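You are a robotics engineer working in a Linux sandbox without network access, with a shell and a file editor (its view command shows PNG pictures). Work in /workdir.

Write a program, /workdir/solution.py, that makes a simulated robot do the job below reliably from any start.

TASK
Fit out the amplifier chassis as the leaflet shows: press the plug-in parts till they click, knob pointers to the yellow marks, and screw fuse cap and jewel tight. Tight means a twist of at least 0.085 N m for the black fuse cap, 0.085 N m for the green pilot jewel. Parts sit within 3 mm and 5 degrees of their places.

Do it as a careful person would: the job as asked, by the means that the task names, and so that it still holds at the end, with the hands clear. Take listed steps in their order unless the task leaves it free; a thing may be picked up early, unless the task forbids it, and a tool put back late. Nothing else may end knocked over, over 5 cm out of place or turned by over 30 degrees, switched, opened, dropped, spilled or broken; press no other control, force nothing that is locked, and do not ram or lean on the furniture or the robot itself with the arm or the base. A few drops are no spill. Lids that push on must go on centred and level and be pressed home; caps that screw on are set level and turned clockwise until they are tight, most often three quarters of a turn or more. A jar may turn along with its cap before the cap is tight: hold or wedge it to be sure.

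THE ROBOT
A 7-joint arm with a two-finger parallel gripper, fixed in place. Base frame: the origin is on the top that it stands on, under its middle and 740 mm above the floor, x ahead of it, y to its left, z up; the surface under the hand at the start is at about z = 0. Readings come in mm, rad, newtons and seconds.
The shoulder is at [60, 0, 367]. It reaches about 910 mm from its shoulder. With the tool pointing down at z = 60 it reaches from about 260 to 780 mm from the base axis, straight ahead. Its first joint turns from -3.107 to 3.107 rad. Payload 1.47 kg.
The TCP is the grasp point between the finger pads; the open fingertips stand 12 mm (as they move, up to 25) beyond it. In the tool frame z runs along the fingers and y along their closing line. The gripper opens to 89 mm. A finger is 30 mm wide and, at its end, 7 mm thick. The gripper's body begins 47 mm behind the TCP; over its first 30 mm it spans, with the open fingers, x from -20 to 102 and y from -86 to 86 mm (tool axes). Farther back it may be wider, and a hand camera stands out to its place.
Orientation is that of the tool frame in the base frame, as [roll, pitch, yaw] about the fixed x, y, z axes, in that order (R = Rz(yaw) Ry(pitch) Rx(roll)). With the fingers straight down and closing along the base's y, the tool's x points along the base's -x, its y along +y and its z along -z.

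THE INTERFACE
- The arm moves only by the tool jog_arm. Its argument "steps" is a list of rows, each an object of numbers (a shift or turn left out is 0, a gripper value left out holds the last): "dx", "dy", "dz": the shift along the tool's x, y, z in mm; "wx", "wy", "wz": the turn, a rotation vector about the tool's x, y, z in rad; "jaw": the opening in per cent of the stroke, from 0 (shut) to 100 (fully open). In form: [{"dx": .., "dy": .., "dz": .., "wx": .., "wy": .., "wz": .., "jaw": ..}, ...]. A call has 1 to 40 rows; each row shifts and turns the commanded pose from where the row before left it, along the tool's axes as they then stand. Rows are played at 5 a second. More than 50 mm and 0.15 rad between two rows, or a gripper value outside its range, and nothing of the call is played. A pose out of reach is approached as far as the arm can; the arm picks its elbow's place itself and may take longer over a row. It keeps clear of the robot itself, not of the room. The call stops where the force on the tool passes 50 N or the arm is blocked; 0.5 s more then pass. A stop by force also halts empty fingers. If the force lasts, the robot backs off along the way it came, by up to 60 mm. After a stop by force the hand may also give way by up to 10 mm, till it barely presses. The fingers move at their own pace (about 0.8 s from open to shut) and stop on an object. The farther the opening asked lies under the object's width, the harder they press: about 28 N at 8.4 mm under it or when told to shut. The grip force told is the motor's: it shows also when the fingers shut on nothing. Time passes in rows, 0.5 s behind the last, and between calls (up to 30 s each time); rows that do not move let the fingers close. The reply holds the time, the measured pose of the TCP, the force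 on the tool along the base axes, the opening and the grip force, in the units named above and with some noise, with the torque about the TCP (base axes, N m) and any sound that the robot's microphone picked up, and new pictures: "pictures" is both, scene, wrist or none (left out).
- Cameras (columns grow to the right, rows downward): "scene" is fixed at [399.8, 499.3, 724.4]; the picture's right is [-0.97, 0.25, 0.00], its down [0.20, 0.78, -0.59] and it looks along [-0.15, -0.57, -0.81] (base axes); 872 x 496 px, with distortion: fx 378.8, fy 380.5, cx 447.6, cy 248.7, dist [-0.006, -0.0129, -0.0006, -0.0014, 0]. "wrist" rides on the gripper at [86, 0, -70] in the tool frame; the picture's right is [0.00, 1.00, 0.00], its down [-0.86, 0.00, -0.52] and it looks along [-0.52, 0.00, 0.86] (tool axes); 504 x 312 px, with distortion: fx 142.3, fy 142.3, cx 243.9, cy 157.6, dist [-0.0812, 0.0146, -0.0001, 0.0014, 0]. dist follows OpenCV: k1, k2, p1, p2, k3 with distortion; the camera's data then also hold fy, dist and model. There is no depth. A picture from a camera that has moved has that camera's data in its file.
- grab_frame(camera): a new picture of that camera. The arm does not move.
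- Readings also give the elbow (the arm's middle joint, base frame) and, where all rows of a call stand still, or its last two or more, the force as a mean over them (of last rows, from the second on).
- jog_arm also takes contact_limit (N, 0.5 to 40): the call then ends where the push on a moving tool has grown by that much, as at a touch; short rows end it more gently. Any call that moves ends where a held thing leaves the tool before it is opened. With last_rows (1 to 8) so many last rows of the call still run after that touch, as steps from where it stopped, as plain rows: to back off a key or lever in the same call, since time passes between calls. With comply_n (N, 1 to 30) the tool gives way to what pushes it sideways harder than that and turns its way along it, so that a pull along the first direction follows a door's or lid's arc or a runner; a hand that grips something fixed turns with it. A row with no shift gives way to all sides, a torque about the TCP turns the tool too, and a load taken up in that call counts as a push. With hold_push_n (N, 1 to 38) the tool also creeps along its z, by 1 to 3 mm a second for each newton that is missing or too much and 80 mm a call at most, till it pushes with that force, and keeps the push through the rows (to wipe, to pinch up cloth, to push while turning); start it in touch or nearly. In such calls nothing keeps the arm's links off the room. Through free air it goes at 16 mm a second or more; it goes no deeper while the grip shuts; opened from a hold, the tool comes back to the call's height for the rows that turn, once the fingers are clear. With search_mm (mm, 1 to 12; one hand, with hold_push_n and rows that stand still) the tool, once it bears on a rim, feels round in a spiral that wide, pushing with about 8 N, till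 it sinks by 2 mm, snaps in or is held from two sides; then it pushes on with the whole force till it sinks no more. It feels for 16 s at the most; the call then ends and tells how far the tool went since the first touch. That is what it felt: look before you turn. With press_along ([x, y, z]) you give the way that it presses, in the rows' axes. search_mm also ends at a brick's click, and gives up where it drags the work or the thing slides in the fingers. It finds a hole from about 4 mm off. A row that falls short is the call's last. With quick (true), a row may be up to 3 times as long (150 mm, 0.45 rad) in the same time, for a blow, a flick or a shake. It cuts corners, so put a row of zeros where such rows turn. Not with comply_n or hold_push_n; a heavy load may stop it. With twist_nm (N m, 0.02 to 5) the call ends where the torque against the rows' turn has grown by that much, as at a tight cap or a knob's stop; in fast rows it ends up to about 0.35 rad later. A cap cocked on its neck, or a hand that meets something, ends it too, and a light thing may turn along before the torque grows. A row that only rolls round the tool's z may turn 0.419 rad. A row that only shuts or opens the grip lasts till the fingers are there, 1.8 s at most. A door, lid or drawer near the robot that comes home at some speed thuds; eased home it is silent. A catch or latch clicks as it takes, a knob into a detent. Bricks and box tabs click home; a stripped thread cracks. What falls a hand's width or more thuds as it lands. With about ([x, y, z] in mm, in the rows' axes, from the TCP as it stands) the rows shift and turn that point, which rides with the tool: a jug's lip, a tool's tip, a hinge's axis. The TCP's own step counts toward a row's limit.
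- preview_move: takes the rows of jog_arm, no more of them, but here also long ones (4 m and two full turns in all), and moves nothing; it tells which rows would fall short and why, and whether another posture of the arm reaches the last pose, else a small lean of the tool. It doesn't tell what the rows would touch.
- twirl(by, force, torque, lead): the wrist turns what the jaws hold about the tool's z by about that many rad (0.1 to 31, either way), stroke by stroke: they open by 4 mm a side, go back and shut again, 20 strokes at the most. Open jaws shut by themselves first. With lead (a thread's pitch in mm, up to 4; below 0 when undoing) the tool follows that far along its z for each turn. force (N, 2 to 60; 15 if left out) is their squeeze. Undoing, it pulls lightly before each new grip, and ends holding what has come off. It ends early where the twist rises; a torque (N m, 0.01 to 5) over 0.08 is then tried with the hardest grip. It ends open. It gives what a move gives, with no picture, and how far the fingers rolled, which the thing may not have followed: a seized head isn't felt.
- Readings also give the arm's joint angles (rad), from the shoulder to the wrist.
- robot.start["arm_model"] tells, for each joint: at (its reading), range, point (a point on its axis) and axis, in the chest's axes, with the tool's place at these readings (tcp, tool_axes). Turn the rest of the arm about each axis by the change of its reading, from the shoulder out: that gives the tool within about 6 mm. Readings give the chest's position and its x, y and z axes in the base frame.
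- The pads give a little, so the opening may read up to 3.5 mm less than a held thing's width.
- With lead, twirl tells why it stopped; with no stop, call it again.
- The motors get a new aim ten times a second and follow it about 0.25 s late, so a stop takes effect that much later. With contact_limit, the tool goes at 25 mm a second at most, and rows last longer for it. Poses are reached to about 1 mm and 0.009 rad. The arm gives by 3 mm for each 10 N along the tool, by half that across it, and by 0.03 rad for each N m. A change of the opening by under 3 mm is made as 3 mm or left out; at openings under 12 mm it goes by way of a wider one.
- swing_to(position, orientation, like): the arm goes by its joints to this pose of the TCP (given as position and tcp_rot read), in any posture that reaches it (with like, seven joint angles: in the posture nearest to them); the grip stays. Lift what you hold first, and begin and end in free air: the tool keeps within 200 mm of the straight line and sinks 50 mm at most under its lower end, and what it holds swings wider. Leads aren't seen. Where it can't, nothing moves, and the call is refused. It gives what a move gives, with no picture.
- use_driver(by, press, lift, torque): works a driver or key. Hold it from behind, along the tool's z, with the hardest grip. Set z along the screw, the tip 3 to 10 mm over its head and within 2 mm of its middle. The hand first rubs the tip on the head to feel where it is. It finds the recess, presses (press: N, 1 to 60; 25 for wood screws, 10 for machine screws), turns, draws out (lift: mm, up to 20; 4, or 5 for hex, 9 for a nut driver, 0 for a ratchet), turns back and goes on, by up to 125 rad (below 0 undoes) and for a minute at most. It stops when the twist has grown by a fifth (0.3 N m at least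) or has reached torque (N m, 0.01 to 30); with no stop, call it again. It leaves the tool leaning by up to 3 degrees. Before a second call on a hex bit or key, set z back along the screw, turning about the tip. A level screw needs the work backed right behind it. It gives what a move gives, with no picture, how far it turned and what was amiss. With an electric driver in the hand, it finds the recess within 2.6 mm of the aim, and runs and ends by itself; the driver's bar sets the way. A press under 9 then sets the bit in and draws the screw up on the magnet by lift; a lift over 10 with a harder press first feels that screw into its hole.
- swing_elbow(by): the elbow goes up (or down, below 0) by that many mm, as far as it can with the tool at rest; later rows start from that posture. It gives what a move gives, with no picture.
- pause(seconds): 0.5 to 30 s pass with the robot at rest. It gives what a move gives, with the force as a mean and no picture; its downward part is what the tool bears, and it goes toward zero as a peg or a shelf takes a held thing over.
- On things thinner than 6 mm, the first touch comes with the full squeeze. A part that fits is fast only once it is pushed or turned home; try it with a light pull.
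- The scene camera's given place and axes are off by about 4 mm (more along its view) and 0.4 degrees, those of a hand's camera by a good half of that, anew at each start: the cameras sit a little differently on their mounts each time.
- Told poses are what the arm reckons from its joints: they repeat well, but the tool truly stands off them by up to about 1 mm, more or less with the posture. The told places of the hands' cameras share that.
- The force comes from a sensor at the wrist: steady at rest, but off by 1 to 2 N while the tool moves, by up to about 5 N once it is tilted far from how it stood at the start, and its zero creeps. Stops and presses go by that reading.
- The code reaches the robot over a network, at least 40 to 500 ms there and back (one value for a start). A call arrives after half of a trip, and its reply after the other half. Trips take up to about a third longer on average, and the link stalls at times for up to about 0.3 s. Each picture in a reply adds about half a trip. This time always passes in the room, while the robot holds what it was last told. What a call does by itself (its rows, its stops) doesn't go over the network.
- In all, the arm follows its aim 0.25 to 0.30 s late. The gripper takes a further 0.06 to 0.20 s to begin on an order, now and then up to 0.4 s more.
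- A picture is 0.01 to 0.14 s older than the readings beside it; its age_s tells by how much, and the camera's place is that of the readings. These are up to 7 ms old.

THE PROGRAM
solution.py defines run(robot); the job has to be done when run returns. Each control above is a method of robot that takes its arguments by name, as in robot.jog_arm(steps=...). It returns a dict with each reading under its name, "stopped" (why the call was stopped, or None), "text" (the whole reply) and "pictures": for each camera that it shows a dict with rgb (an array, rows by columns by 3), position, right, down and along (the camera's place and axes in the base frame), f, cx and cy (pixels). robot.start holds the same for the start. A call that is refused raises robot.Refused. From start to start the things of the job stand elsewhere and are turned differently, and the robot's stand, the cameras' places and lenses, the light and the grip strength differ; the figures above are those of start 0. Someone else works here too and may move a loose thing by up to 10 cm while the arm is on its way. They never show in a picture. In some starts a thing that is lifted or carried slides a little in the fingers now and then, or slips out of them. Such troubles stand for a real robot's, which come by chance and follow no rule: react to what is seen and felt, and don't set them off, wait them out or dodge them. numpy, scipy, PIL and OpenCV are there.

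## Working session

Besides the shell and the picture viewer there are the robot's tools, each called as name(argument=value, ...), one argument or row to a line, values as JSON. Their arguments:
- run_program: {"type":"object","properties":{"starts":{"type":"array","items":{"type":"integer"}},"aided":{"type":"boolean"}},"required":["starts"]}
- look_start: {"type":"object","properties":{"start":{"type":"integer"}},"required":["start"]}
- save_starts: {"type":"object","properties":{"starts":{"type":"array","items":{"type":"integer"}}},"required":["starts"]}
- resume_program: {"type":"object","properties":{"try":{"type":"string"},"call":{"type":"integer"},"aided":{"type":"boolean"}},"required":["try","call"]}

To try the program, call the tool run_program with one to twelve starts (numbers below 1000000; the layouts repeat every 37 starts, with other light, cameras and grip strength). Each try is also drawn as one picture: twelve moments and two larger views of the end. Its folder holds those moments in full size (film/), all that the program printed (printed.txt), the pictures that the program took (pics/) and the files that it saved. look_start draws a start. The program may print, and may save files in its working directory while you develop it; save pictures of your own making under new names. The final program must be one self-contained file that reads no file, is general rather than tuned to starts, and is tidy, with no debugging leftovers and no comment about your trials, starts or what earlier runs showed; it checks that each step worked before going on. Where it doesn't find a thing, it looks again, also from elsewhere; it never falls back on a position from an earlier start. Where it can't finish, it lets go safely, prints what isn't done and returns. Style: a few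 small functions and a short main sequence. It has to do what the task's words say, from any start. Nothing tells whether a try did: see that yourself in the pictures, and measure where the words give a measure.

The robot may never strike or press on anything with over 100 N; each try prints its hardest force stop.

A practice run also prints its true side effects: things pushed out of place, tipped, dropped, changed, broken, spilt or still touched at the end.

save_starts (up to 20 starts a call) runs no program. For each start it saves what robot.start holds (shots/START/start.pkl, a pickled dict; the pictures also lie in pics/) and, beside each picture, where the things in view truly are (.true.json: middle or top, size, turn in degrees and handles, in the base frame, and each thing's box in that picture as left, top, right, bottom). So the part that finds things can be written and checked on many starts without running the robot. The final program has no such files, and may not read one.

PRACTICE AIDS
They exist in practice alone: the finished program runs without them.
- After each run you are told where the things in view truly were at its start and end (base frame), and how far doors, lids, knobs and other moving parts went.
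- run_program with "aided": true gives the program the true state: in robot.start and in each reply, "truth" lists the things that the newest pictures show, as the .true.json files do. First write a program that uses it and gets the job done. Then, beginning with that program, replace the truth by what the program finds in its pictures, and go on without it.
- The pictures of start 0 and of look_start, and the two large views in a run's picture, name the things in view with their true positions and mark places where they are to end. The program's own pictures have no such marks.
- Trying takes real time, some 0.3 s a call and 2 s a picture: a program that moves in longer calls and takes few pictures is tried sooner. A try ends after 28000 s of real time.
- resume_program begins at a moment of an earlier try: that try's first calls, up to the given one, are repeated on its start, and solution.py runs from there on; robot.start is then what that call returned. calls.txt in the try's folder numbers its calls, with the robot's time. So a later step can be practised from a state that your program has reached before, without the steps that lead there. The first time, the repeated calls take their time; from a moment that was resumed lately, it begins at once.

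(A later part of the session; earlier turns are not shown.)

```bash
cd /workdir; cat src/c_view.py src/d_chassis.py src/e_parts.py
```

```text
# ---------------------------------------------------------------- pictures

DECK_TOP, BLOCK_FACE, PRINT, CLOTH, FIRST_KIND = range(1, 6)


def network(rgb, channels, layers, outputs, weights):
    """Runs a small convolutional network over a picture; its outputs are maps. The layers are
    b: a residual block, d: down to half the size, u: up again. The weights are signed bytes, packed."""
    stream = io.BytesIO(lzma.decompress(base64.b85decode("".join(weights.split()))))

    def take(*shape):
        return np.frombuffer(stream.read(np.prod(shape)), np.int8).reshape(shape) / np.float32(48)

    tones = np.log((np.pad(rgb, ((1, 1), (1, 1), (0, 0)), "edge") + np.float32(8)) / 128)
    tones = tones @ np.float32([[-1.2, 4.8, 0], [-0.4, -8.4, 1.5], [1.6, 3.6, 0]]) + np.float32([1.2, 0, 0])
    x = np.tensordot(sliding_window_view(tones, (4, 4), (0, 1))[::2, ::2], take(3, 4, 4, channels), 3) + take(channels)
    skipped = []
    for layer in layers:
        if layer == "d":
            skipped.append(x)
            x = cv2.resize(x, None, fx=0.5, fy=0.5)
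        elif layer == "u":
            x = (cv2.resize(x, None, fx=2, fy=2) + skipped.pop()) / 2
        else:
            hidden = np.maximum(np.tensordot(x, take(channels, channels), 1) + take(channels), 0)
            x = x + cv2.merge([cv2.filter2D(plane, -1, take(3, 3), borderType=cv2.BORDER_CONSTANT)
                               for plane in cv2.split(hidden)])
    return np.tensordot(x, take(channels, outputs), 1) + take(outputs)


class View:
    """A picture with its camera. mount corrects the camera's given place and axes."""

    def __init__(self, picture, mount=np.zeros(6)):
        self.rgb = picture["rgb"].astype(np.uint8)
        self.told_p = vec(*picture["position"])
        self.told_R = Rotation.from_matrix(vec(picture["right"], picture["down"], picture["along"]).T).as_matrix()
        self.f, self.middle = vec(picture["f"], picture.get("fy", picture["f"])), vec(picture["cx"], picture["cy"])
        self.dist, self.size = vec(*picture["dist"]), vec(*self.rgb.shape[1::-1])
        self.clear = np.ones(self.rgb.shape[:2], np.uint8)
        self.remount(mount)
        self.read()

    def read(self):
        """Notes, as bytes, the chance of each class at each pixel, and the lead of each kind of part over them."""
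        height, width = self.clear.shape
        maps = network(np.pad(self.rgb, ((0, -height % 16), (0, -width % 16), (0, 0)), "edge"), **CLASS_NET)
        chances = np.moveaxis(softmax(cv2.resize(maps, None, fx=2, fy=2)[:height, :width], -1), -1, 0).copy()
        self.classes = np.uint8(255 * chances[:FIRST_KIND])
        leads = np.arctanh(0.9 * (chances[FIRST_KIND:] - chances[:FIRST_KIND].sum(0)))
        self.evidence = dict(zip(KINDS, np.uint8(128.5 + 86 * leads)))

    def remount(self, mount):
        self.mount, self.p, self.R = mount, self.told_p + self.told_R @ mount[:3], self.told_R @ rotation(mount[3:])

    def project(self, points):
        """Columns and rows of points; points outside the field of view land outside the picture."""
        local = (points - self.p.astype(points.dtype)) @ self.R.astype(points.dtype)
        depth = np.maximum(local[..., 2], 1e-3)
        x, y = local[..., 0] / depth, local[..., 1] / depth
        k1, k2, p1, p2, k3, fx, fy, cx, cy = np.r_[self.dist, self.f, self.middle].tolist()
        r2 = np.minimum(x * x + y * y, 1.3 * float(norm(self.size / 2 / self.f)) ** 2)
        gain = 1 + r2 * (k1 + r2 * (k2 + r2 * k3)) + 2 * (p1 * np.clip(y, -3, 3) + p2 * np.clip(x, -3, 3))
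        return np.stack([(x * gain + p2 * r2) * fx + cx, (y * gain + p1 * r2) * fy + cy], -1)

    def pick(self, image, points):
        """Values of an image of this picture's size where the points show, zero outside it."""
        return sample(image, self.project(points))

    def outline(self, points, grow=0):
        """A mask of the pixels that the hull of the points covers, grown by some pixels."""
        mask = np.zeros_like(self.clear)
        ahead = points[unit(points - self.p) @ self.R[:, 2] > 0.15]
        if len(ahead) > 2:
            corners = cv2.convexHull(np.round(self.project(ahead)).astype(np.int32))
            cv2.fillConvexPoly(mask, corners, 1)
            if grow:
                cv2.polylines(mask, [corners], True, 1, 2 * grow)
        return mask > 0

    def hide(self, balls):
        """Marks what these balls cover as not to be trusted."""
        for ball in balls[(balls[:, :3] - self.p) @ self.R[:, 2] > balls[:, 3]]:
            sight = frame(ball[:3] - self.p, self.R[:, 0])
            self.clear[self.outline(ball[:3] + (ball[3] + 2) * heading(np.arange(12) * np.pi / 6) @ sight.T)] = 0


def sample(image, pixels):
    flat = np.clip(pixels, -9, 9999).astype(np.float32).reshape(-1, 2)
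    rows = np.concatenate([flat, np.zeros((1024 - len(flat) % 1024, 2), np.float32)]).reshape(-1, 1024, 2)
    values = cv2.remap(image, rows, None, cv2.INTER_LINEAR)
    return values.reshape((-1,) + image.shape[2:])[:len(flat)].reshape(pixels.shape[:-1] + image.shape[2:])


def disc(radius):
    return cv2.getStructuringElement(cv2.MORPH_ELLIPSE, (2 * radius + 1,) * 2)


def sheet(xs, ys, z):
    """A level sheet of points, x growing to the right and y downward."""
    return np.stack(np.broadcast_arrays(xs, ys[:, None], z), -1)


def overhead(views, label, points):
    """The chance of a class at the points, the nearest views counting most."""
    total, weights = 0, 1e-12
    for view in views:
        pixels = view.project(points.astype(np.float32))
        weight = sample(view.clear, pixels) * (200 / norm(points - view.p)) ** 6
        total, weights = total + weight * sample(view.classes[label], pixels), weights + weight
    return np.float32(total / weights / 255)

# ---------------------------------------------------------------- the chassis

DECK = 52.0
PREAMPS = [(-155, -2), (-100, -2), (-45, -2)]
OUTPUTS, RECTIFIER = [(-68, 65), (-3, 65)], (64, 65)
CLAMPS, LINK = [(22, -4), (87, -4)], (152, -10)
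SHAFTS, PILOT, FUSE = [(-155, -70), (-100, -70), (-45, -70), (10, -70)], (85, -70), (152, -70)


def ring(inner, outer):
    return lambda x, y: np.abs(np.hypot(x, y) - (inner + outer) / 2) < (outer - inner) / 2, outer + 3, outer + 3


def word(width):
    return lambda x, y: (np.abs(x) < width / 2) & (np.abs(y) < 2.25), width / 2 + 3, 5.25


ARROW = lambda x, y: (y < 3) & (np.abs(x) < (y + 6) / 2), 7.5, 7.5
MARKS = ([(vec(x, y, DECK + 7.3), ring(6.5, 13)) for x, y in PREAMPS]
         + [(vec(x, y, DECK + 12.6), ring(10, 17.5)) for x, y in OUTPUTS]
         + [(vec(x, y, DECK + 14), ring(15.7, 18.5)) for x, y in CLAMPS]
         + [(vec(x, y + 22.05, DECK), ARROW) for x, y in SHAFTS]
         + [(vec(x - 0.55, y - below, DECK), word(width)) for (x, y), below, width in zip(
             PREAMPS + OUTPUTS + [RECTIFIER, LINK] + SHAFTS + [PILOT, FUSE],
             [22.9] * 3 + [24.95] * 3 + [21.3] + [21.05] * 6, (27, 27, 27, 26, 26, 31, 14, 17, 19, 28, 29, 18, 17))])


def rough_chassis(views):
    """The chassis' place from pictures taken high above it, or None. Its back is toward the leaflet."""
    cells = sheet(np.arange(-500, 900, 4.0), np.arange(-800, 800, 4.0), DECK)
    deck = cv2.morphologyEx(np.uint8(overhead(views, DECK_TOP, cells) > 0.5), cv2.MORPH_OPEN, disc(2))
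    deck = cv2.morphologyEx(cv2.morphologyEx(deck, cv2.MORPH_CLOSE, disc(3)), cv2.MORPH_OPEN, disc(4))
    count, labels, stats, _ = cv2.connectedComponentsWithStats(deck)
    if count < 2:
        return None
    middle, size, angle = cv2.minAreaRect(np.float32(cells[labels == 1 + stats[1:, 4].argmax(), :2]))
    if np.abs(np.sort(size) - (200, 380)).max() > 35:
        return None
    places = [Place(*middle, np.radians(angle + 90 * (size[1] > size[0]) + flip)) for flip in (0, 180)]
    behind = grid(np.arange(-200, 200, 20), np.arange(230, 330, 20), [DECK])
    return max(places, key=lambda place: overhead(views, PRINT, place.put(behind)).mean())


def sight_mark(view, place, mark, reach):
    """The pixel at which a mark shows within reach mm of where it is expected, or None."""
    (centre, (inside, half_x, half_y)), n = mark, int(2 * reach)
    xs, ys = (np.arange(-int(2 * half) - n, int(2 * half) + n + 1) / 2 for half in (half_x, half_y))
    pixels = view.project(place.put(centre + sheet(xs, ys, 0)))
    blur = 0.8 / min(norm(pixels[0, 1] - pixels[0, 0]), norm(pixels[1, 0] - pixels[0, 0]))
    if blur > 3.6 or sample(view.clear, pixels[n:-n, n:-n]).min() < 1:
        return None
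    pattern = cv2.GaussianBlur(inside(*np.meshgrid(xs, ys)).astype(np.float32), (0, 0), blur)[n:-n, n:-n]
    match = cv2.matchTemplate(sample(view.rgb[..., 0].astype(np.float32), pixels), pattern, cv2.TM_CCOEFF_NORMED)
    row, column = np.unravel_index(match.argmax(), match.shape)
    if not (0 < row < 2 * n and 0 < column < 2 * n and match.max() > 0.78):
        return None
    peak = [i - n + (a - c) / (a - 2 * b + c) / 2
            for i, (a, b, c) in ((column, match[row, column - 1:column + 2]), (row, match[row - 1:row + 2, column]))]
    return view.project(place.put(centre + vec(*peak, 0) / 2))


def fit_chassis(views, place, reaches=(4, 2.5), calibrate=False):
    """The chassis' place from its marks, with the camera's mount if asked, and the number of marks that agree."""
    guess, mount, start = place.pose, views[0].mount, place.pose
    for reach in reaches:
        sights = [[(mark[0], pixel) for mark in MARKS
                   if (pixel := sight_mark(view, Place(*guess), mark, reach)) is not None] for view in views]
        if sum(map(len, sights)) < 3:
            return place, 0

        def misses(x):
            for view in views:
                view.remount(x[3:] if calibrate else mount)
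            miss = [view.project(Place(*x[:3]).put(np.array([s[0] for s in seen]))) - [s[1] for s in seen]
                    for view, seen in zip(views, sights) if seen]
            return np.r_[(x[:3] - start) * (0.01, 0.01, 3), x[3:] * vec(0.1, 0.1, 0.1, 50, 50, 50)[:len(x) - 3],
                         np.concatenate(miss).ravel()]

        fit = least_squares(misses, np.r_[guess, views[0].mount] if calibrate else guess, loss="cauchy", f_scale=0.5,
                            x_scale="jac")
        guess, miss = fit.x[:3], misses(fit.x)[len(fit.x):].reshape(-1, 2)
    return Place(*guess), int((norm(miss) < 0.8).sum())

# ---------------------------------------------------------------- the parts


class Kind:
    """A round part. profile gives its radius at some heights over its foot; grip is the height down to which the
    fingers reach when it is fitted, tilt that of its axis when it lies, sunk its depth in a block's hole,
    and rise how far it is lifted to clear its socket."""

    def __init__(self, name, profile, grip, tilt=90, sunk=0, rise=42):
        self.name, self.grip, self.tilt, self.sunk, self.rise = name, grip, np.radians(tilt), sunk, rise
        self.corners = vec((0, 0), *profile, (profile[-1][0], 0))
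        self.length, self.radius = self.corners.max(0)
        self.spans = [(a[0], b[0], max(a[1], b[1])) for a, b in zip(self.corners, self.corners[1:]) if b[0] > a[0]]
        heights = np.r_[self.corners[1:-1, 0], np.linspace(0.01, self.length - 0.01, 2 + int(self.length / 14))]
        radii = np.r_[self.corners[1:-1, 1], np.interp(heights[len(profile):], *self.corners.T)]
        self.skin = (heading(np.arange(12) * np.pi / 6)[:, None] * radii[:, None]
                     + np.outer(heights - self.length / 2, UP)).reshape(-1, 3)

    def drop(self, axes):
        """How far its lowest point lies under its middle."""
        rise = axes[..., 2:]
        return (self.corners[:, 1] * np.sqrt(np.abs(1 - rise ** 2)) - (self.corners[:, 0] - self.length / 2) * rise).max(-1)

    @functools.cache
    def surface(self, count):
        """Points spread over the part as it shows from +x, measured from its middle, and their normals,
        which are as long as the area that they stand for."""
        steps, t = np.diff(self.corners, axis=0), (np.arange(400) + 0.5) / 400
        line, slope = self.corners[:-1, None] + t[:, None] * steps[:, None], unit(steps)
        facing = np.where(np.abs(slope[:, 1]) < 0.15, 0.5, 1)
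        area = np.cumsum(2 * np.pi * line[..., 1] * (facing * norm(steps))[:, None] / len(t))
        piece, i = np.divmod(np.searchsorted(area, (np.arange(count) + 0.5) / count * area[-1]), len(t))
        outward = heading(wrap(2.39996 * np.arange(count)) * facing[piece])
        points = outward * line[piece, i, 1:] + np.outer(line[piece, i, 0] - self.length / 2, UP)
        normals = outward * slope[piece, :1] - np.outer(slope[piece, 1], UP)
        return np.float32(points), np.float32(normals * area[-1] / count)


KINDS = OUTPUT_VALVE, RECTIFIER_VALVE, CAPACITOR, PREAMP_VALVE, CAN, LINK_PLUG, CARTRIDGE, FUSE_CAP, BULB, JEWEL, KNOB = (
    Kind("output valve", [(0, 9.5), (12, 9.5), (12, 16), (36, 16), (78, 15.3), (88, 11), (93, 1)], 55, sunk=12),
    Kind("rectifier valve", [(0, 9.5), (12, 9.5), (12, 16), (36, 16), (45, 14.5), (66, 18.7), (86, 14), (95, 10), (99, 1)],
         54, tilt=86, sunk=12),
    Kind("capacitor", [(0, 15), (62, 15)], 38),
    Kind("preamp valve", [(0, 6), (7, 6), (8, 10.5), (46, 10.5), (53, 7), (59, 1)], 24, sunk=7),
    Kind("screening can", [(0, 14.4), (64, 14.4)], 40, rise=78),
    Kind("link plug", [(0, 6), (7, 6), (7, 12), (25, 12)], 11, sunk=7),
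    Kind("fuse", [(0, 3.2), (32, 3.2)], 21.5, sunk=13),
    Kind("fuse cap", [(0, 10.3), (28, 10.3)], 10),
    Kind("pilot bulb", [(0, 4.5), (12, 4.5), (17, 5.4), (22, 4), (24, 1)], 14, sunk=12),
    Kind("jewel", [(0, 12.4), (17, 12.4), (22, 11), (27, 7), (29, 1)], 6),
    Kind("knob", [(0, 14), (3, 14), (3, 11.3), (19, 10.5)], 6, tilt=99))


class Part:
    def __init__(self, kind, middle, axis=UP):
        self.kind, self.middle, self.axis, self.sureness = kind, middle, axis, 1.0

    def at(self, height):
        return self.middle + np.multiply.outer(height - self.kind.length / 2, self.axis)

    def solids(self):
        return [Cylinder(self.at(low), self.axis, high - low, radius) for low, high, radius in self.kind.spans]

    def hull(self):
        return self.middle + self.kind.skin @ frame(self.axis, SKEW).T

    def balls(self):
        radius = min(self.kind.radius, self.kind.length / 2)
        return np.c_[self.at(np.linspace(radius, self.kind.length - radius, 5)), np.full(5, self.kind.radius)]
```

```bash
cd /workdir; cat src/h_plan.py src/i_shop.py spy.py dev.py
```

```text
# ---------------------------------------------------------------- choosing holds

TRANSIT = 235.0
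LEANS = 0, -14, 14, -22, 22, -30, 30
ROLLS = np.arange(24) * np.pi / 12


class Hold(SimpleNamespace):
    """Poses p, R of the tool in the frame of a part of some kind whose foot is at the origin and whose axis is z.
    width is what the jaws will find, opening theirs on the way in, and risk tells how poor each hold is."""

    def __getitem__(self, index):
        return Hold(**{name: value[index] if np.ndim(value) else value for name, value in vars(self).items()})

    def on(self, foot, axes):
        """The tool's poses for a part with this foot and these axes."""
        return foot + dot(axes, self.p[..., None, :]), axes @ self.R

    def load(self):
        """The held part as balls in the tool frame."""
        return carried(Part(self.kind, UP * self.kind.length / 2).balls(), -self.p @ self.R, self.R.T)

    def descent(self, p):
        """The points by which the TCP comes down to p: one in easy reach over everything, one right above p, and p."""
        outward = (p - SHOULDER) * (1, 1, 0)
        easier = np.clip(np.clip(norm(outward), 190, 680) - norm(outward), -80, 50)
        return p + UP * (TRANSIT - p[..., 2:]) + unit(outward) * easier[..., None], p + self.kind.rise * UP, p

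    def gap(self, p, R, solids):
        """Clearance of the hand at these poses, shut or open, and on its way down to them."""
        shape, p, R = p.shape[:-1], p.reshape(-1, 3), R.reshape(-1, 3, 3)
        gap, (top, above, _) = np.full(len(p), 12.0), self.descent(p)
        path = [p, p + 15 * UP, above, above + (top - above) / 4, above + (top - above) / 2]
        for opening, at in [(self.opening, at) for at in path] + [(round(np.min(self.width)), p)]:
            live = gap > -2
            gap[live] = np.minimum(gap[live], clearance(carried(hand_balls(opening), at[live], R[live]), solids + [TABLE], 12))
        return gap.reshape(shape)

    def reach(self, arm, p, R, solids, further=()):
        """The posture in which to begin the way down to a pose and on through further ones, and its cost."""
        return arm.posture_for([(at, R) for at in self.descent(p)] + list(further), solids, self.opening)

    def centred(self, part, p, R, solids):
        """A tight pose shifted and turned a little to where the fingers have most room, and their clearance."""
        def room(x):
            at, turned = p + x * (1, 1, 0), turn(2, x[..., 2]) @ R
            own = clearance(carried(hand_balls(self.opening), at, turned), part.solids())
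            return np.minimum(self.gap(at, turned, solids), own + 1) - 0.15 * norm(x * (1, 1, 20))

        x = climb(room, np.zeros((1, 3)), vec(1.2, 1.2, 0.04), 8, 20)[0][0]
        p, R = p + x * (1, 1, 0), turn(2, x[2]) @ R
        return p, R, self.gap(p, R, solids)

    def clear_of_part(self):
        own = Part(self.kind, UP * self.kind.length / 2).solids()
        return self[clearance(carried(hand_balls(self.opening), self.p, self.R), own) > 2]


def holds_across(kind, leans, shifts, heights, margin):
    """Holds that close across the part's axis. The fingers lean from it, with the camera on the upper side if
    the lean is positive, and their tips stand at a shift from it and a height over the foot."""
    lean, shift, height = grid(np.radians(leans), shifts, heights).T
    tips, R = np.c_[shift, 0 * shift, height], turn(1, np.pi + lean)
    levels = np.arange(0.25, kind.length, 0.5)
    radii = np.interp(levels, *kind.corners.T)
    points = np.outer(levels, UP) + vec(0, 0.55, -0.55)[:, None, None] * np.outer(radii, (1, 0, 0))
    x, _, z = np.moveaxis((points - tips[:, None, None]) @ R[:, None], -1, 0)
    inset = np.minimum(PAD_WIDTH / 2 - np.abs(x), np.minimum(-z, z + PAD_LENGTH))
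    widest = ((inset > -2) * radii * vec(1, 0.83, 0.83)[:, None]).max((1, 2))
    touch = (inset[:, 0] > 1.5) & (radii > widest[:, None] - 0.9)
    risk = 12 / (touch.sum(1) + 4) + 0.25 * np.maximum(8 - (inset[:, 0] * touch).max(1), 0) + 0.13 * (12 - margin)
    risk += 0.015 * np.abs(touch @ (levels - kind.length / 2)) / np.maximum(touch.sum(1), 1)
    holds = Hold(kind=kind, opening=2 * kind.radius + margin, p=tips - fingertip(2 * widest)[:, None] * R[:, :, 2], R=R,
                 width=2 * widest, risk=risk, shift=shift, height=height)
    return holds[touch.any(1) & (widest > 0.72 * kind.radius)].clear_of_part()


def holds_endwise(kind, margin):
    """Holds from end to end, askew by up to 24 degrees."""
    ends = kind.corners[[1, -2], 1]
    flip, skew, shift, depth = grid([0, np.pi], np.radians(np.arange(-24, 25, 4)), np.arange(-8, 9, 2),
                                    np.arange(4 - 0.8 * ends.min(), kind.radius, 3)).T
    R = frame(vec(-1, 0, 0), vec(0, 1, 0)) @ turn(2, flip + skew)
    width = kind.length * np.cos(skew) + ends.sum() * np.abs(np.sin(skew))
    p = UP * kind.length / 2 + shift[:, None] * R[:, :, 0] + (depth - fingertip(width))[:, None] * R[:, :, 2]
    inset = np.minimum(depth + 0.8 * ends.min(), PAD_WIDTH / 2 - np.abs(shift) - kind.length / 2 * np.abs(np.sin(skew)))
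    risk = 1 + 0.25 * np.maximum(8 - inset, 0) + 2 * np.abs(skew) + 0.1 * (14 - margin)
    holds = Hold(kind=kind, opening=min(kind.length + margin, FULL_OPENING), p=p, R=R, width=width, risk=risk)
    return holds[(inset > 1.5) & (width < holds.opening - 5)]


@functools.cache
def fitting_holds(kind, lean):
    """Sets of holds from above, or with this lean, in which a part can be fitted."""
    sets = [holds_across(kind, [lean], np.arange(-7.5, 8, 2.5), kind.grip + vec(0, 2, 4, 6), margin) for margin in (12, 6)]
    for holds in sets:
        holds.risk += 0.12 * np.abs(holds.shift) + 0.1 * (holds.height - kind.grip)
    return sets


@functools.cache
def moving_holds(kind, upright):
    """Sets of holds in which a part can be put down, upright or lying. Each tells the tilt at which it is let go,
    from which it settles, and the height of its foot then."""
    leans = np.outer([1, -1], [0, 15, 25, 33, 40, 47, 54, 62, 75, 90, 105, 120, 130, 140, 150]).ravel()
    sets = [holds_across(kind, leans, np.arange(-12.5, 13, 2.5), np.linspace(-4, kind.length + 4, 15), margin)
            for margin in (12, 6)] + [holds_endwise(kind, margin) for margin in (14, 8) if not upright]
    slack = max(np.arctan2(kind.corners[1, 1], kind.length / 2) - 0.38, 0) if upright else 0.35
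    for holds in (sets := [holds for holds in sets if len(holds.p)]):
        options = []
        for off in slack * np.linspace(-1, 1, 9):
            for tilt in [off] if upright else [kind.tilt + off, -kind.tilt - off]:
                axes = turn(1, tilt)
                foot = UP * (kind.drop(axes[:, 2]) - axes[2, 2] * kind.length / 2)
                p, R = holds.on(foot, axes)
                gap = clearance(carried(hand_balls(holds.opening), p, R), [TABLE])
                fall = np.clip(2.5 - gap, 0, 12 * slack)
                risk = strain(R, gap + fall + 1) / 2 + 0.3 * fall + 1.5 * abs(off)
                options.append([risk, 0 * fall + tilt, foot[2] + fall])
        options = np.array(options)
        risk, holds.tilt, holds.rest = np.take_along_axis(options, options[:, :1].argmin(0)[None], 0)[0]
        holds.risk += risk
    return [holds[holds.risk < 5] for holds in sets if (holds.risk < 5).any()]


def strain(R, gap):
    """How risky a pose of the hand is, by its tilt and its clearance."""
    return np.where((gap > 1.2) & (R[..., 2, 2] < -0.33), 1.5 * (1 + R[..., 2, 2]) ** 2 + 4 / (np.maximum(gap, 0) + 0.5), np.inf)


def pickups(arm, part, sets, solids, whim):
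    """Yields ways to take a part where it is, about the safest first: risk, hold and the tool's pose."""
    axes, found = frame(part.axis, UP + SKEW / 1000) @ turn(2, ROLLS), []
    for holds in sets:
        p, R = holds.on(part.at(0), axes[:, None])
        rolls, index = np.nonzero((R[..., 2, 2] < -0.33) & (np.abs(R[..., 2, 1]) < 0.3))
        p, R = p[rolls, index], R[rolls, index]
        gap = holds.gap(p, R, solids)
        risk = holds.risk[index] + strain(R, np.maximum(gap, 1.3)) + np.maximum(1.3 - gap, 0) + 8 * np.abs(R[:, 2, 1])
        risk[gap < (1.2 if part.axis[2] > 0.9 else -2)] = np.inf
        found += [(risk[i], holds[index[i]], p[i], R[i], gap[i])
                  for i in thinned(R.reshape(-1, 9), -risk, 0.15, 30) if risk[i] < 9]
    for risk, hold, p, R, gap in sorted(found, key=lambda way: way[0] + whim()):
        if hold.reach(arm, p, R, solids)[0] is not None:
            if gap < 3 and part.axis[2] < 0.9:
                p, R, gap = hold.centred(part, p, R, solids)
            if gap > 1.2:
                yield risk, hold, p, R


def placements(arm, hold, feet, axes, solids):
    """Of some poses of a held part, the indices of those that the hand can give it, best first."""
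    p, R = hold.on(feet, axes)
    risk = strain(R, hold.gap(p, R, solids))
    for i in np.flatnonzero(risk < np.inf):
        risk[i] += hold.reach(arm, p[i], R[i], solids)[1] / 3
    return [i for i in risk.argsort() if risk[i] < np.inf]


def set_downs(arm, hold, spots, solids):
    """Yields, for each spot where it can be done, the part as it will rest there, and the tool's pose."""
    kind, axes = hold.kind, turn(2, ROLLS[::2]) @ turn(1, hold.tilt)
    for spot in spots:
        feet = spot + UP * hold.rest - axes[..., 2] * (1, 1, 0) * kind.length / 2
        for i in placements(arm, hold, feet, axes, solids)[:1]:
            axis = UP if abs(hold.tilt) < 1 else unit(axes[i, :, 2] * (1, 1, 0)) * np.sin(kind.tilt) + UP * np.cos(kind.tilt)
            yield Part(kind, spot + UP * kind.drop(axis), axis), *hold.on(feet[i], axes[i])


def plan_move(arm, part, upright, spots, solids, whim):
    """The safest way to put a part down at a free spot, upright or so that it can be stood up next.
    Gives the risk, the hold, the tool's poses for taking and for putting down, and the part as it will be."""
    for risk, hold, *take in itertools.islice(pickups(arm, part, moving_holds(part.kind, upright), solids, whim), 5):
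        for goal, *put in itertools.islice(set_downs(arm, hold, spots, solids), 3):
            sequel = 0 if upright else plan_move(arm, goal, True, spots, solids, whim)[0]
            if sequel < np.inf:
                return max(risk, sequel), hold, take, put, goal
    return (np.inf,)


def plan_fit(arm, part, foot, solids, whim):
    """The safest way to take an upright part such that it can be set with its foot at this point:
    the hold and the tool's pose, or None."""
    for lean in LEANS:
        sets = []
        for holds in fitting_holds(part.kind, lean):
            p, R = holds.on(foot, turn(2, ROLLS[::2, None]))
            risk = strain(R, holds.gap(p, R, solids))
            for row, i in enumerate(risk.argmin(1)):
                if risk[row, i] < np.inf and holds.reach(arm, p[row, i], R[row, i], solids)[0] is None:
                    risk[row] = np.inf
            sets.append(Hold(**vars(holds) | {"risk": holds.risk + np.sort(risk, 0)[:2].mean(0)}))
        for _, hold, *take in itertools.islice(pickups(arm, part, sets, solids, whim), 4):
            if placements(arm, hold, foot, turn(2, ROLLS), solids):
                return hold, take
    return None


def plan_stroke(arm, kind, foot, angle, solids, whim):
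    """How to turn a part in its socket by this angle, or by as much of it as there is room for: the hold,
    the posture in which to come down, the tool's pose at the beginning, and the angle."""
    ways = []
    for lean, share in itertools.product(LEANS, (1, 0.6, 0.35, 0.2)):
        cost = 0.05 * abs(lean) + 1 / share
        if any(way[0] < cost + 4 for way in ways):
            continue
        axes = turn(2, ROLLS[:, None] + np.linspace(0, share * angle, 5))
        holds = fitting_holds(kind, lean)[0]
        holds = holds[np.argsort(holds.risk + 0.2 * np.abs(holds.shift))[:12]]
        p, R = holds.on(foot, axes[:, :, None])
        risk = holds.risk + strain(R, holds.gap(p, R, solids)).max(1)
        for row, i in enumerate(risk.argmin(1)):
            if risk[row, i] < risk.min() + 1.5:
                start, *further = zip(p[row, :, i], R[row, :, i])
                q, effort = holds[i].reach(arm, *start, solids, further)
                if q is not None:
                    ways.append((cost + risk[row, i] + effort / 3 + whim(), holds[i], q, *start, share * angle))
    if not ways:
        raise Trouble(f"there is no room to turn the {kind.name}")
    return min(ways, key=lambda way: way[0])[1:]

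# ---------------------------------------------------------------- knowing where things are

AIRSPACE = Box((0, 0, 55), (2000, 2000, 55))
DOUBTFUL, SURE = 0.08, 0.22


def patch_round(centre, radius):
    points = grid(*[np.arange(-radius, radius + 1, 5)] * 2, [0])
    return centre * (1, 1, 0) + points[norm(points) <= radius]


class Scene:
    """What is known of the table, and the looking that keeps it true."""

    def __init__(self, arm):
        self.arm, self.mount = arm, np.zeros(6)
        self.first = View(arm.robot.start["pictures"]["wrist"])
        self.camera_p, self.camera_R = (self.first.told_p - arm.p) @ arm.R, arm.R.T @ self.first.told_R
        self.mask(self.first)
        self.bench, self.loose, self.fitted = None, [], []

    def solids(self, *but):
        parts = [part for part in self.loose + self.fitted if part not in but]
        return self.bench.solids + self.bench.sockets + STAND + [solid for part in parts for solid in part.solids()]

    def mask(self, view):
        arm = self.arm
        view.hide(carried(np.r_[hand_balls(arm.opening), arm.load], arm.p, arm.R))
        view.clear[int(view.project(arm.p + arm.R @ vec(31, 0, -48))[1]):] = 0
        for solid in STAND:
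            view.clear[view.outline(solid.hull(), 2)] = 0
        return view

    def snap(self):
        return self.mask(View(self.arm.robot.grab_frame(camera="wrist")["pictures"]["wrist"], self.mount))

    def look(self, sights, solids, facing=None):
        """A view from the first of the sights (camera's place, target) that the arm can get to, or None.
        facing is about the way in which the top of the picture has to point."""
        arm = self.arm
        for camera, target in sights:
            R = frame(target - camera, heading(ROLLS[::2])) @ turn(1, np.radians(16))
            p = camera - R @ self.camera_p
            free = (clearance(carried(hand_balls(arm.opening), p, R), solids) > 8) & (R[:, 2, 2] < -0.2)
            free &= facing is None or R[:, :, 0] @ facing > 0.75
            ways = [arm.posture_for([pose], solids, arm.opening) for pose in zip(p[free], R[free])]
            for q, cost in sorted(ways, key=lambda way: way[1])[:2]:
                if q is not None and arm.swing(q, solids):
                    return self.snap()
        return None

    def look_down(self, camera, target, solids, facing=None):
        """A view from this place or, failing that, from one beside it."""
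        offsets = grid([0, -70, 70, -140, 140], [0, -70, 70, -140, 140], [0])
< truncated lines 277-296 >
...                         solids, chassis.R @ heading(np.radians(facing)))
                                   for x, facing in ((-110, 90), (-70, -90), (40, 0), (90, 90))])
            chassis, marks = fit_chassis(views, chassis, (9, 4, 2.5), calibrate=not self.bench)
            if marks > (8 if self.bench else 15):
                self.mount = views[0].mount
                return chassis, views, solids
        raise Trouble("the chassis is not to be found")

    def survey(self, kinds):
        """Looks over the whole table for the bench and for loose parts of these kinds."""
        self.arm.jaws(FULL_OPENING)
        chassis, views, solids = self.find_chassis()
        for side, (x, y) in itertools.product((1, -1), ((130, 140), (300, 160), (460, 140), (460, -90), (340, 10), (230, -110))):
            x, y = vec(x, y) + CHANCE.uniform(-35, 35, 2) * bool(self.bench)
            target = chassis.at(side * (51 + 0.85 * x), 3 + 0.85 * y, 0)
            views += filter(None, [self.look_down(chassis.at(side * x, y, 240), target, solids)])
        if self.bench:
            for part in self.fitted:
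                part.middle = chassis.put(self.bench.chassis.take(part.middle))
        self.bench = Bench(views, chassis)
        search, area = Search(views, self.bench, self.fitted), chassis.put(grid(np.arange(-620, 620, 5), np.arange(-280, 300, 5), [0]))
        self.loose = [part for kind in KINDS if kind in kinds
                      for part in search.find(kind, kinds.count(kind), area) if part.sureness > 0]

    def close_views(self, part):
        """Two views of a part from opposite sides: from its ends if it lies."""
        lying, solids, views = abs(part.axis[2]) < 0.8, self.solids(part), []
        outward = part.axis if lying else part.middle - SHOULDER
        azimuth = np.arctan2(outward[1], outward[0]) + (0 if lying else np.pi / 2) + CHANCE.uniform(-0.2, 0.2)
        swerve, rise, distance = grid(np.radians([0, 25, -25, 50, -50, 80, -80]), np.radians([48, 62, 78]), [165, 215]).T
        order = np.argsort(np.abs(swerve) + rise + distance / 120)
        for side in (0, np.pi):
            sights = np.cos(rise)[:, None] * heading(azimuth + side + swerve) + np.outer(np.sin(rise), UP)
            rays = part.middle + sights[:, None] * np.arange(15, 160, 8.0)[:, None]
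            seen = clearance(np.dstack([rays, 0 * rays[..., 0]]), solids) > 4
            cameras = part.middle + sights * distance[:, None]
            views += filter(None, [self.look([(cameras[i], part.middle) for i in sorted(order, key=lambda i: not seen[i])],
                                             solids + [AIRSPACE])])
        return views

    def examine(self, guess):
        """Looks closely at a loose part and its neighbours. Gives the part as it is now, which may be elsewhere."""
        self.arm.jaws(FULL_OPENING)
        for _ in range(3):
            views = self.close_views(guess)
            if not views:
                raise Trouble(f"the camera can't get at the {guess.kind.name}")
            self.loose.remove(guess)
            search = Search(views, self.bench, self.fitted + self.loose)
            found = search.find(guess.kind, 1, patch_round(guess.middle, 25))
            if not found or found[0].sureness < SURE:
                search = Search(views, self.bench, self.fitted + self.loose)
                found = search.find(guess.kind, 1, patch_round(guess.middle, 140))
            if not found or found[0].sureness < DOUBTFUL:
                raise Trouble(f"the {guess.kind.name} is not where it was seen")
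            part = found[0]
            steady = norm(part.middle - guess.middle) < 20 and abs(part.axis @ guess.axis) > 0.7
            self.loose.append(guess := part)
            if steady:
                self.refresh_neighbours(part, views)
                return part
        raise Trouble(f"the {guess.kind.name} can't be made out")

    def refresh_neighbours(self, part, views):
        for i, other in enumerate(self.loose):
            if other is not part and clearance(other.balls(), part.solids(), 99) < 40:
                search = Search(views, self.bench, [known for known in self.fitted + self.loose if known is not other])
                found = search.find(other.kind, 1, patch_round(other.middle, 15))
                if found and found[0].sureness > SURE:
                    self.loose[i] = found[0]

    def still_there(self, part):
        """Whether a new picture agrees with a part's place, as far as it shows it."""
        now = Search([self.snap()], self.bench).rate(Part(part.kind, part.middle, part.axis))
        return now.sureness > -0.25

    def pointer(self, knob):
        """The angle by which a knob on its shaft has to be turned to point to the back of the chassis."""
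        top = knob.at(KNOB.length)
        view = self.look([(top + distance * unit(UP + lean * heading(azimuth)), top) for distance in (65, 90, 120, 170)
                          for lean, azimuth in [(0, 0)] + [(0.4, azimuth) for azimuth in ROLLS[::6]]], self.solids())
        if view is None:
            raise Trouble("the camera can't get over the knob")
        red = view.rgb[..., 0].astype(np.float32)

        def darkness(lines):
            along, across = heading(lines[..., 0]), heading(lines[..., 0] + np.pi / 2)
            middle = top + 5.5 * along + lines[..., 1:] * across
            points = middle[..., None, :] + np.linspace(-3, 3, 13)[:, None] * along[..., None, :]
            left, line, right = (view.pick(red, points + offset * across[..., None, :]) for offset in (-1.5, 0, 1.5))
            return (1 - line / np.maximum(np.minimum(left, right), 1)).clip(-0.2).mean(-1)

        lines = grid(np.radians(np.arange(0, 360, 3)), np.arange(-1.5, 1.6, 0.25))
        best, contrast = climb(darkness, lines[[darkness(lines).argmax()]], vec(0.04, 0.2))
        if contrast[0] < 0.12:
            raise Trouble("the knob's pointer doesn't show")
        return wrap(self.bench.chassis.pose[2] + np.pi / 2 - best[0, 0])

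import pickle as _pickle, time as _time, sys as _sys, os as _os, resource as _res, traceback as _tb
np.set_printoptions(precision=1,suppress=True,linewidth=170)
_S=int(_os.getcwd().split('start')[-1]); _N=[-1]; _T0=_time.time()
_OUT=open('trace.txt','w',buffering=1); _PK=open('spy.pk','wb'); _JOB=[]
exec(open('/workdir/cfg.py').read())
class _Limit(BaseException): pass
def _say(*a): print(f'[{_N[0]}]',*a,file=_OUT)
def _keep(name,a,r,**more):
    r=dict(r,**more); r.pop('text',None)
    if r.get('pictures'): r['pictures']={k:dict(v,rgb=cv2.imencode('.png',v['rgb'])[1]) for k,v in r['pictures'].items() if k=='wrist'}
    _pickle.dump((_N[0],name,a,r),_PK); _PK.flush()
def _belief(s): return ([(p.kind.name,p.middle,p.axis,p.sureness) for p in s.loose],[(p.kind.name,p.middle,p.axis) for p in s.fitted],s.bench and s.bench.chassis.pose)
class _Spy:
    def __init__(s,robot): s._r=robot; s.start=robot.start; s.Refused=robot.Refused; _N[0]+=1; _keep('start',{},robot.start)
    def __getattr__(s,name):
        def call(**a):
            if _time.time()-_T0>60*_MINUTES: raise _Limit
            _N[0]+=1
            try: r=getattr(s._r,name)(**a)
            except s.Refused as e: _keep(name,a,{'refused':str(e)}); _say('REFUSED',name,'' if 'no way' in str(e) else str(e)[:150]); raise
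            more=dict(mount=_JOB[0].scene.mount,load=_JOB[0].arm.load,why=[_sys._getframe(k).f_code.co_name for k in(2,3,4,5)],belief=_belief(_JOB[0].scene)) if name=='grab_frame' else {}
            _keep(name,a,r,wall=_time.time()-_T0,**more); st=r.get('stopped') or ''
            if 'search_mm' in a: _say('~search',a['search_mm'],np.array(r.get('the tool went since the first touch',0)),r.get('heard',''),'' if 'sank and bears' in st else st[:70])
            elif 'twist_nm' in a: _say('~turn',f"F{norm(vec(*r['contact_force'][:2])):.0f}",'STOP' if st else '',r.get('heard',''))
            elif r.get('heard') or st and 'as much as was asked' not in st: _say('~' if not st and r['heard']=='snap' else '##',r.get('heard',''),st[:90],*([np.array(r['position'])] if st else []))
            return r
        return call
def _d(x):
    if isinstance(x,Part): return f'<{x.kind.name} {x.middle} {"up" if x.axis[2]>.999 else np.round(x.axis,2).tolist()} s{x.sureness:.2f} v{getattr(x,"vote",0):.1f}>'
    if isinstance(x,Seat): return f'[{x.kind.name} {x.socket}]'
    if isinstance(x,Hold): return f'(lean {np.degrees(np.arctan2(x.R[2,0],-x.R[2,2])):.0f} w{x.width:.1f} o{x.opening:.0f} s{getattr(x,"shift","end")} h{getattr(x,"height",0):.0f} r{x.risk:.1f})'
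    if isinstance(x,np.ndarray) and x.shape==(3,3): return f'tilt{np.degrees(np.arccos(-x[2,2])):.0f}'
    if isinstance(x,float): return f'{x:.3f}'
    return str(x)
def _trace(cls,*names):
    for name in names:
        def wrapper(self,*a,_f=getattr(cls,name),_n=name,**k):
            if _n in('take','put','fit','make_room'): _say(_n,*map(_d,a))
            if _n in('insert','press','screw','align','tighten'): _say('~'+_n)
            try: r=_f(self,*a,**k)
            except Trouble as e:
                if not hasattr(e,'said'): e.said=1; _say('!!',_n,e)
                raise
            if _n=='survey': _say('survey',self.bench.chassis.pose.round(3).tolist(),np.round(self.bench.scores,2).astype(float).round(2).tolist(),len(self.loose),*('\n      '+_d(p) for p in self.loose))
            elif _n=='examine': _say('examine',_d(r))
            elif _n=='pointer': _say(f'~ptr{np.degrees(r):.1f}')
            elif _n=='touch_down': _say(f'~T{r:.1f}'); _keep('touch',{},dict(aim=a[0],p=self.arm.p,R=self.arm.R))
            elif _n=='come_to_socket': _say(f'~sh{norm(r):.1f}')
            elif _n=='come_to_turn': _say(f'~stroke{r[2]:.2f}',_d(r[0][1]))
            if _n in('survey','examine'): _keep('belief',{},dict(belief=_belief(self)))
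            return r
        setattr(cls,name,wrapper)
_trace(Job,'take','put','fit','insert','press','screw','align','make_room','come_to_socket','touch_down','feel_top','fetch','recover','tighten','come_to_turn')
_trace(Scene,'survey','examine','pointer')
_bear=Arm.bear
def _b(self,force,p,R):
    r=_bear(self,force,p,R); d=self.p-p
    if force: _say(f'~{d[2]:.1f}/{self.force[2]:.0f}'+(f'(d{norm(d[:2]):.1f})' if norm(d[:2])>1.5 else ''))
    return r
Arm.bear=_b
_twist=Arm.twist
def _t(self,c): r=_twist(self,c); _say(f'~{100*r:.0f}'); return r
Arm.twist=_t
_init=Job.__init__
def _new(self,robot): _init(self,robot); _JOB.append(self); _setup(self)
Job.__init__=_new
_run=run
def run(robot):
    global print
    _p=print
    try: _run(_Spy(robot))
    except _Limit: _say('!! LIMIT'); print('LIMIT')
    except Exception: _say('!! CRASH',_tb.format_exc()); print('CRASH')
    finally: _say('end',f'{(_time.time()-_T0)/60:.0f} min, cpu {_time.process_time():.0f} s, rss {_res.getrusage(0).ru_maxrss//1024} MB')
import pickle,sys,json,time,glob,os
for f in sorted(glob.glob('/workdir/src/[a-z]_*.py')): exec(compile(open(f).read(),f,'exec'))
from tools_sheet import sheet as tile
np.set_printoptions(precision=2,suppress=True,linewidth=170)
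def truth_of(log):
    th={}
    for n,r in log:
        for t in r.get('truth',[]): th[(t['name'],tuple(t['centre']))]=t
    return list(th.values())
CAM_P=vec(86,0,-70); CAM_R=np.array([[0,1,0],[-.857,0,-.515],[-.515,0,.857]]).T
def wview(pic,opening=88.9,mount=np.zeros(6)):
    v=View(pic,mount); R=v.told_R@CAM_R.T; p=v.told_p-R@CAM_P
    v.hide(carried(hand_balls(opening),p,R)); v.clear[int(v.project(p+R@vec(31,0,-48))[1]):]=0
    for s in STAND: v.clear[v.outline(s.hull(),2)]=0
    return v
def crop(v,c,half=30,res=.25,label=None):
    c=np.asarray(c,float); F=frame(c-v.p,np.cross(UP,c-v.p)); g=np.arange(-half,half,res)
    P=c+g[None,:,None]*-F[:,0]+g[:,None,None]*-F[:,1]
    uv=v.project(P).astype(np.float32)
    im=cv2.remap(v.rgb,uv,None,cv2.INTER_CUBIC).clip(0,255).astype(np.uint8)[...,::-1].copy()
    cv2.putText(im,label or f'{norm(c-v.p):.0f} el{np.degrees(np.arcsin(-F[2,2])):.0f}',(2,12),0,.45,(0,255,255)); return im
def ortho(v,c,half=50,res=.4):
    g=np.arange(-half,half,res); P=np.asarray(c,float)+g[None,:,None]*vec(1,0,0)-g[:,None,None]*vec(0,1,0)
    im=cv2.remap(v.rgb,v.project(P).astype(np.float32),None,cv2.INTER_CUBIC).clip(0,255).astype(np.uint8)[...,::-1].copy()
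    n=len(g)//2; cv2.drawMarker(im,(n,n),(0,255,255),0,8); return im
def load(s,run='022'):
    log=pickle.load(open(f'runs/{run}_start{s}/log.pkl','rb'))
    V=[wview(r['pictures']['wrist'],r['tool'][2],mount=log[-1][1]['mount']) for n,r in log if n!='start']
    T=truth_of(log); c=[t for t in T if 'chassis' in t['name']][0]
    ch=fit_chassis(V[:5],Place(*c['centre'][:2],np.radians(c['yaw'])),(9,4,2.5))[0]
    return V,ch,T
GOOD=[0,1,2,4,5,6,7,8,9,10]
ALL=[OUTPUT_VALVE]*2+[RECTIFIER_VALVE]+[CAPACITOR]*2+[PREAMP_VALVE]*3+[CAN]*3+[LINK_PLUG,CARTRIDGE,FUSE_CAP,BULB,JEWEL]+[KNOB]*4
def tkind(t):
    for k in ALL[::-1]:
        if t['name'].endswith(k.name): return k
def draw(v,parts,scale=1):
    im=cv2.resize(v.rgb[...,::-1],None,fx=scale,fy=scale,interpolation=cv2.INTER_CUBIC)
    for p in parts:
        if norm(p.middle-v.p)>450: continue
        px=(v.project(p.hull())+.5)*scale-.5; cv2.polylines(im,[cv2.convexHull(np.int32(px*16))],True,(0,255,0),1,cv2.LINE_AA,4)
        t=np.int32((v.project(p.at(p.kind.length))+.5)*scale); cv2.circle(im,tuple(t.tolist()),2,(255,0,255),-1); cv2.putText(im,p.kind.name[:3],(int(t[0])+8,int(t[1])),0,.4,(0,255,255))
    return im
def area_of(ch): return ch.put(grid(np.arange(-620,620,5),np.arange(-280,300,5),[0]))
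def labels(s,run='022'):
    out=[]
    for n,m,a,t in pickle.load(open(f'runs/{run}_start{s}/labels.pkl','rb')):
        out.append(Part([k for k in ALL if k.name==n][0],m,a)); out[-1].true=t
    return out
STARTS=[s for s in range(37,74) if s!=72]
def data(s,read=False):
    d=pickle.load(open(f'/workdir/data/{s}.pkl','rb')); V=[]
    for x in d['views']: v=View.__new__(View); v.__dict__.update(x); V.append(v); read and v.read()
    return V,Place(*d['ch']),d['T']
KIND={k.name:k for k in ALL}
def labs(s):
    d=pickle.load(open(f'/workdir/data/{s}_labels.pkl','rb')); P=[]
    for n,m,a,t in d['parts']: P.append(Part(KIND[n],m,a)); P[-1].true=t
    return P,d
def save_labs(s,P,d):
    d['parts']=[(p.kind.name,p.middle,p.axis,p.true) for p in P]; pickle.dump(d,open(f'/workdir/data/{s}_labels.pkl','wb'))
def tones(rgb): return np.log(rgb + np.float32(8)) @ np.float32([[-0.6, 0.8, 0], [-0.2, -1.4, 1], [0.8, 0.6, 0]])
def spy(run):
    f=open(glob.glob(f'/workdir/runs/{run.replace("_","_start")}/spy.pk')[0],'rb'); L=[]
    try:
        while True: L.append(pickle.load(f))
    except (EOFError,pickle.UnpicklingError): return L
def pose(r): return vec(*r['position']),Rotation.from_euler('xyz',r['tcp_rot']).as_matrix()
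def picview(r):
    pic=dict(r['pictures']['wrist']); pic['rgb']=cv2.imdecode(pic['rgb'],1); v=View(pic,r.get('mount',np.zeros(6))); return v
```

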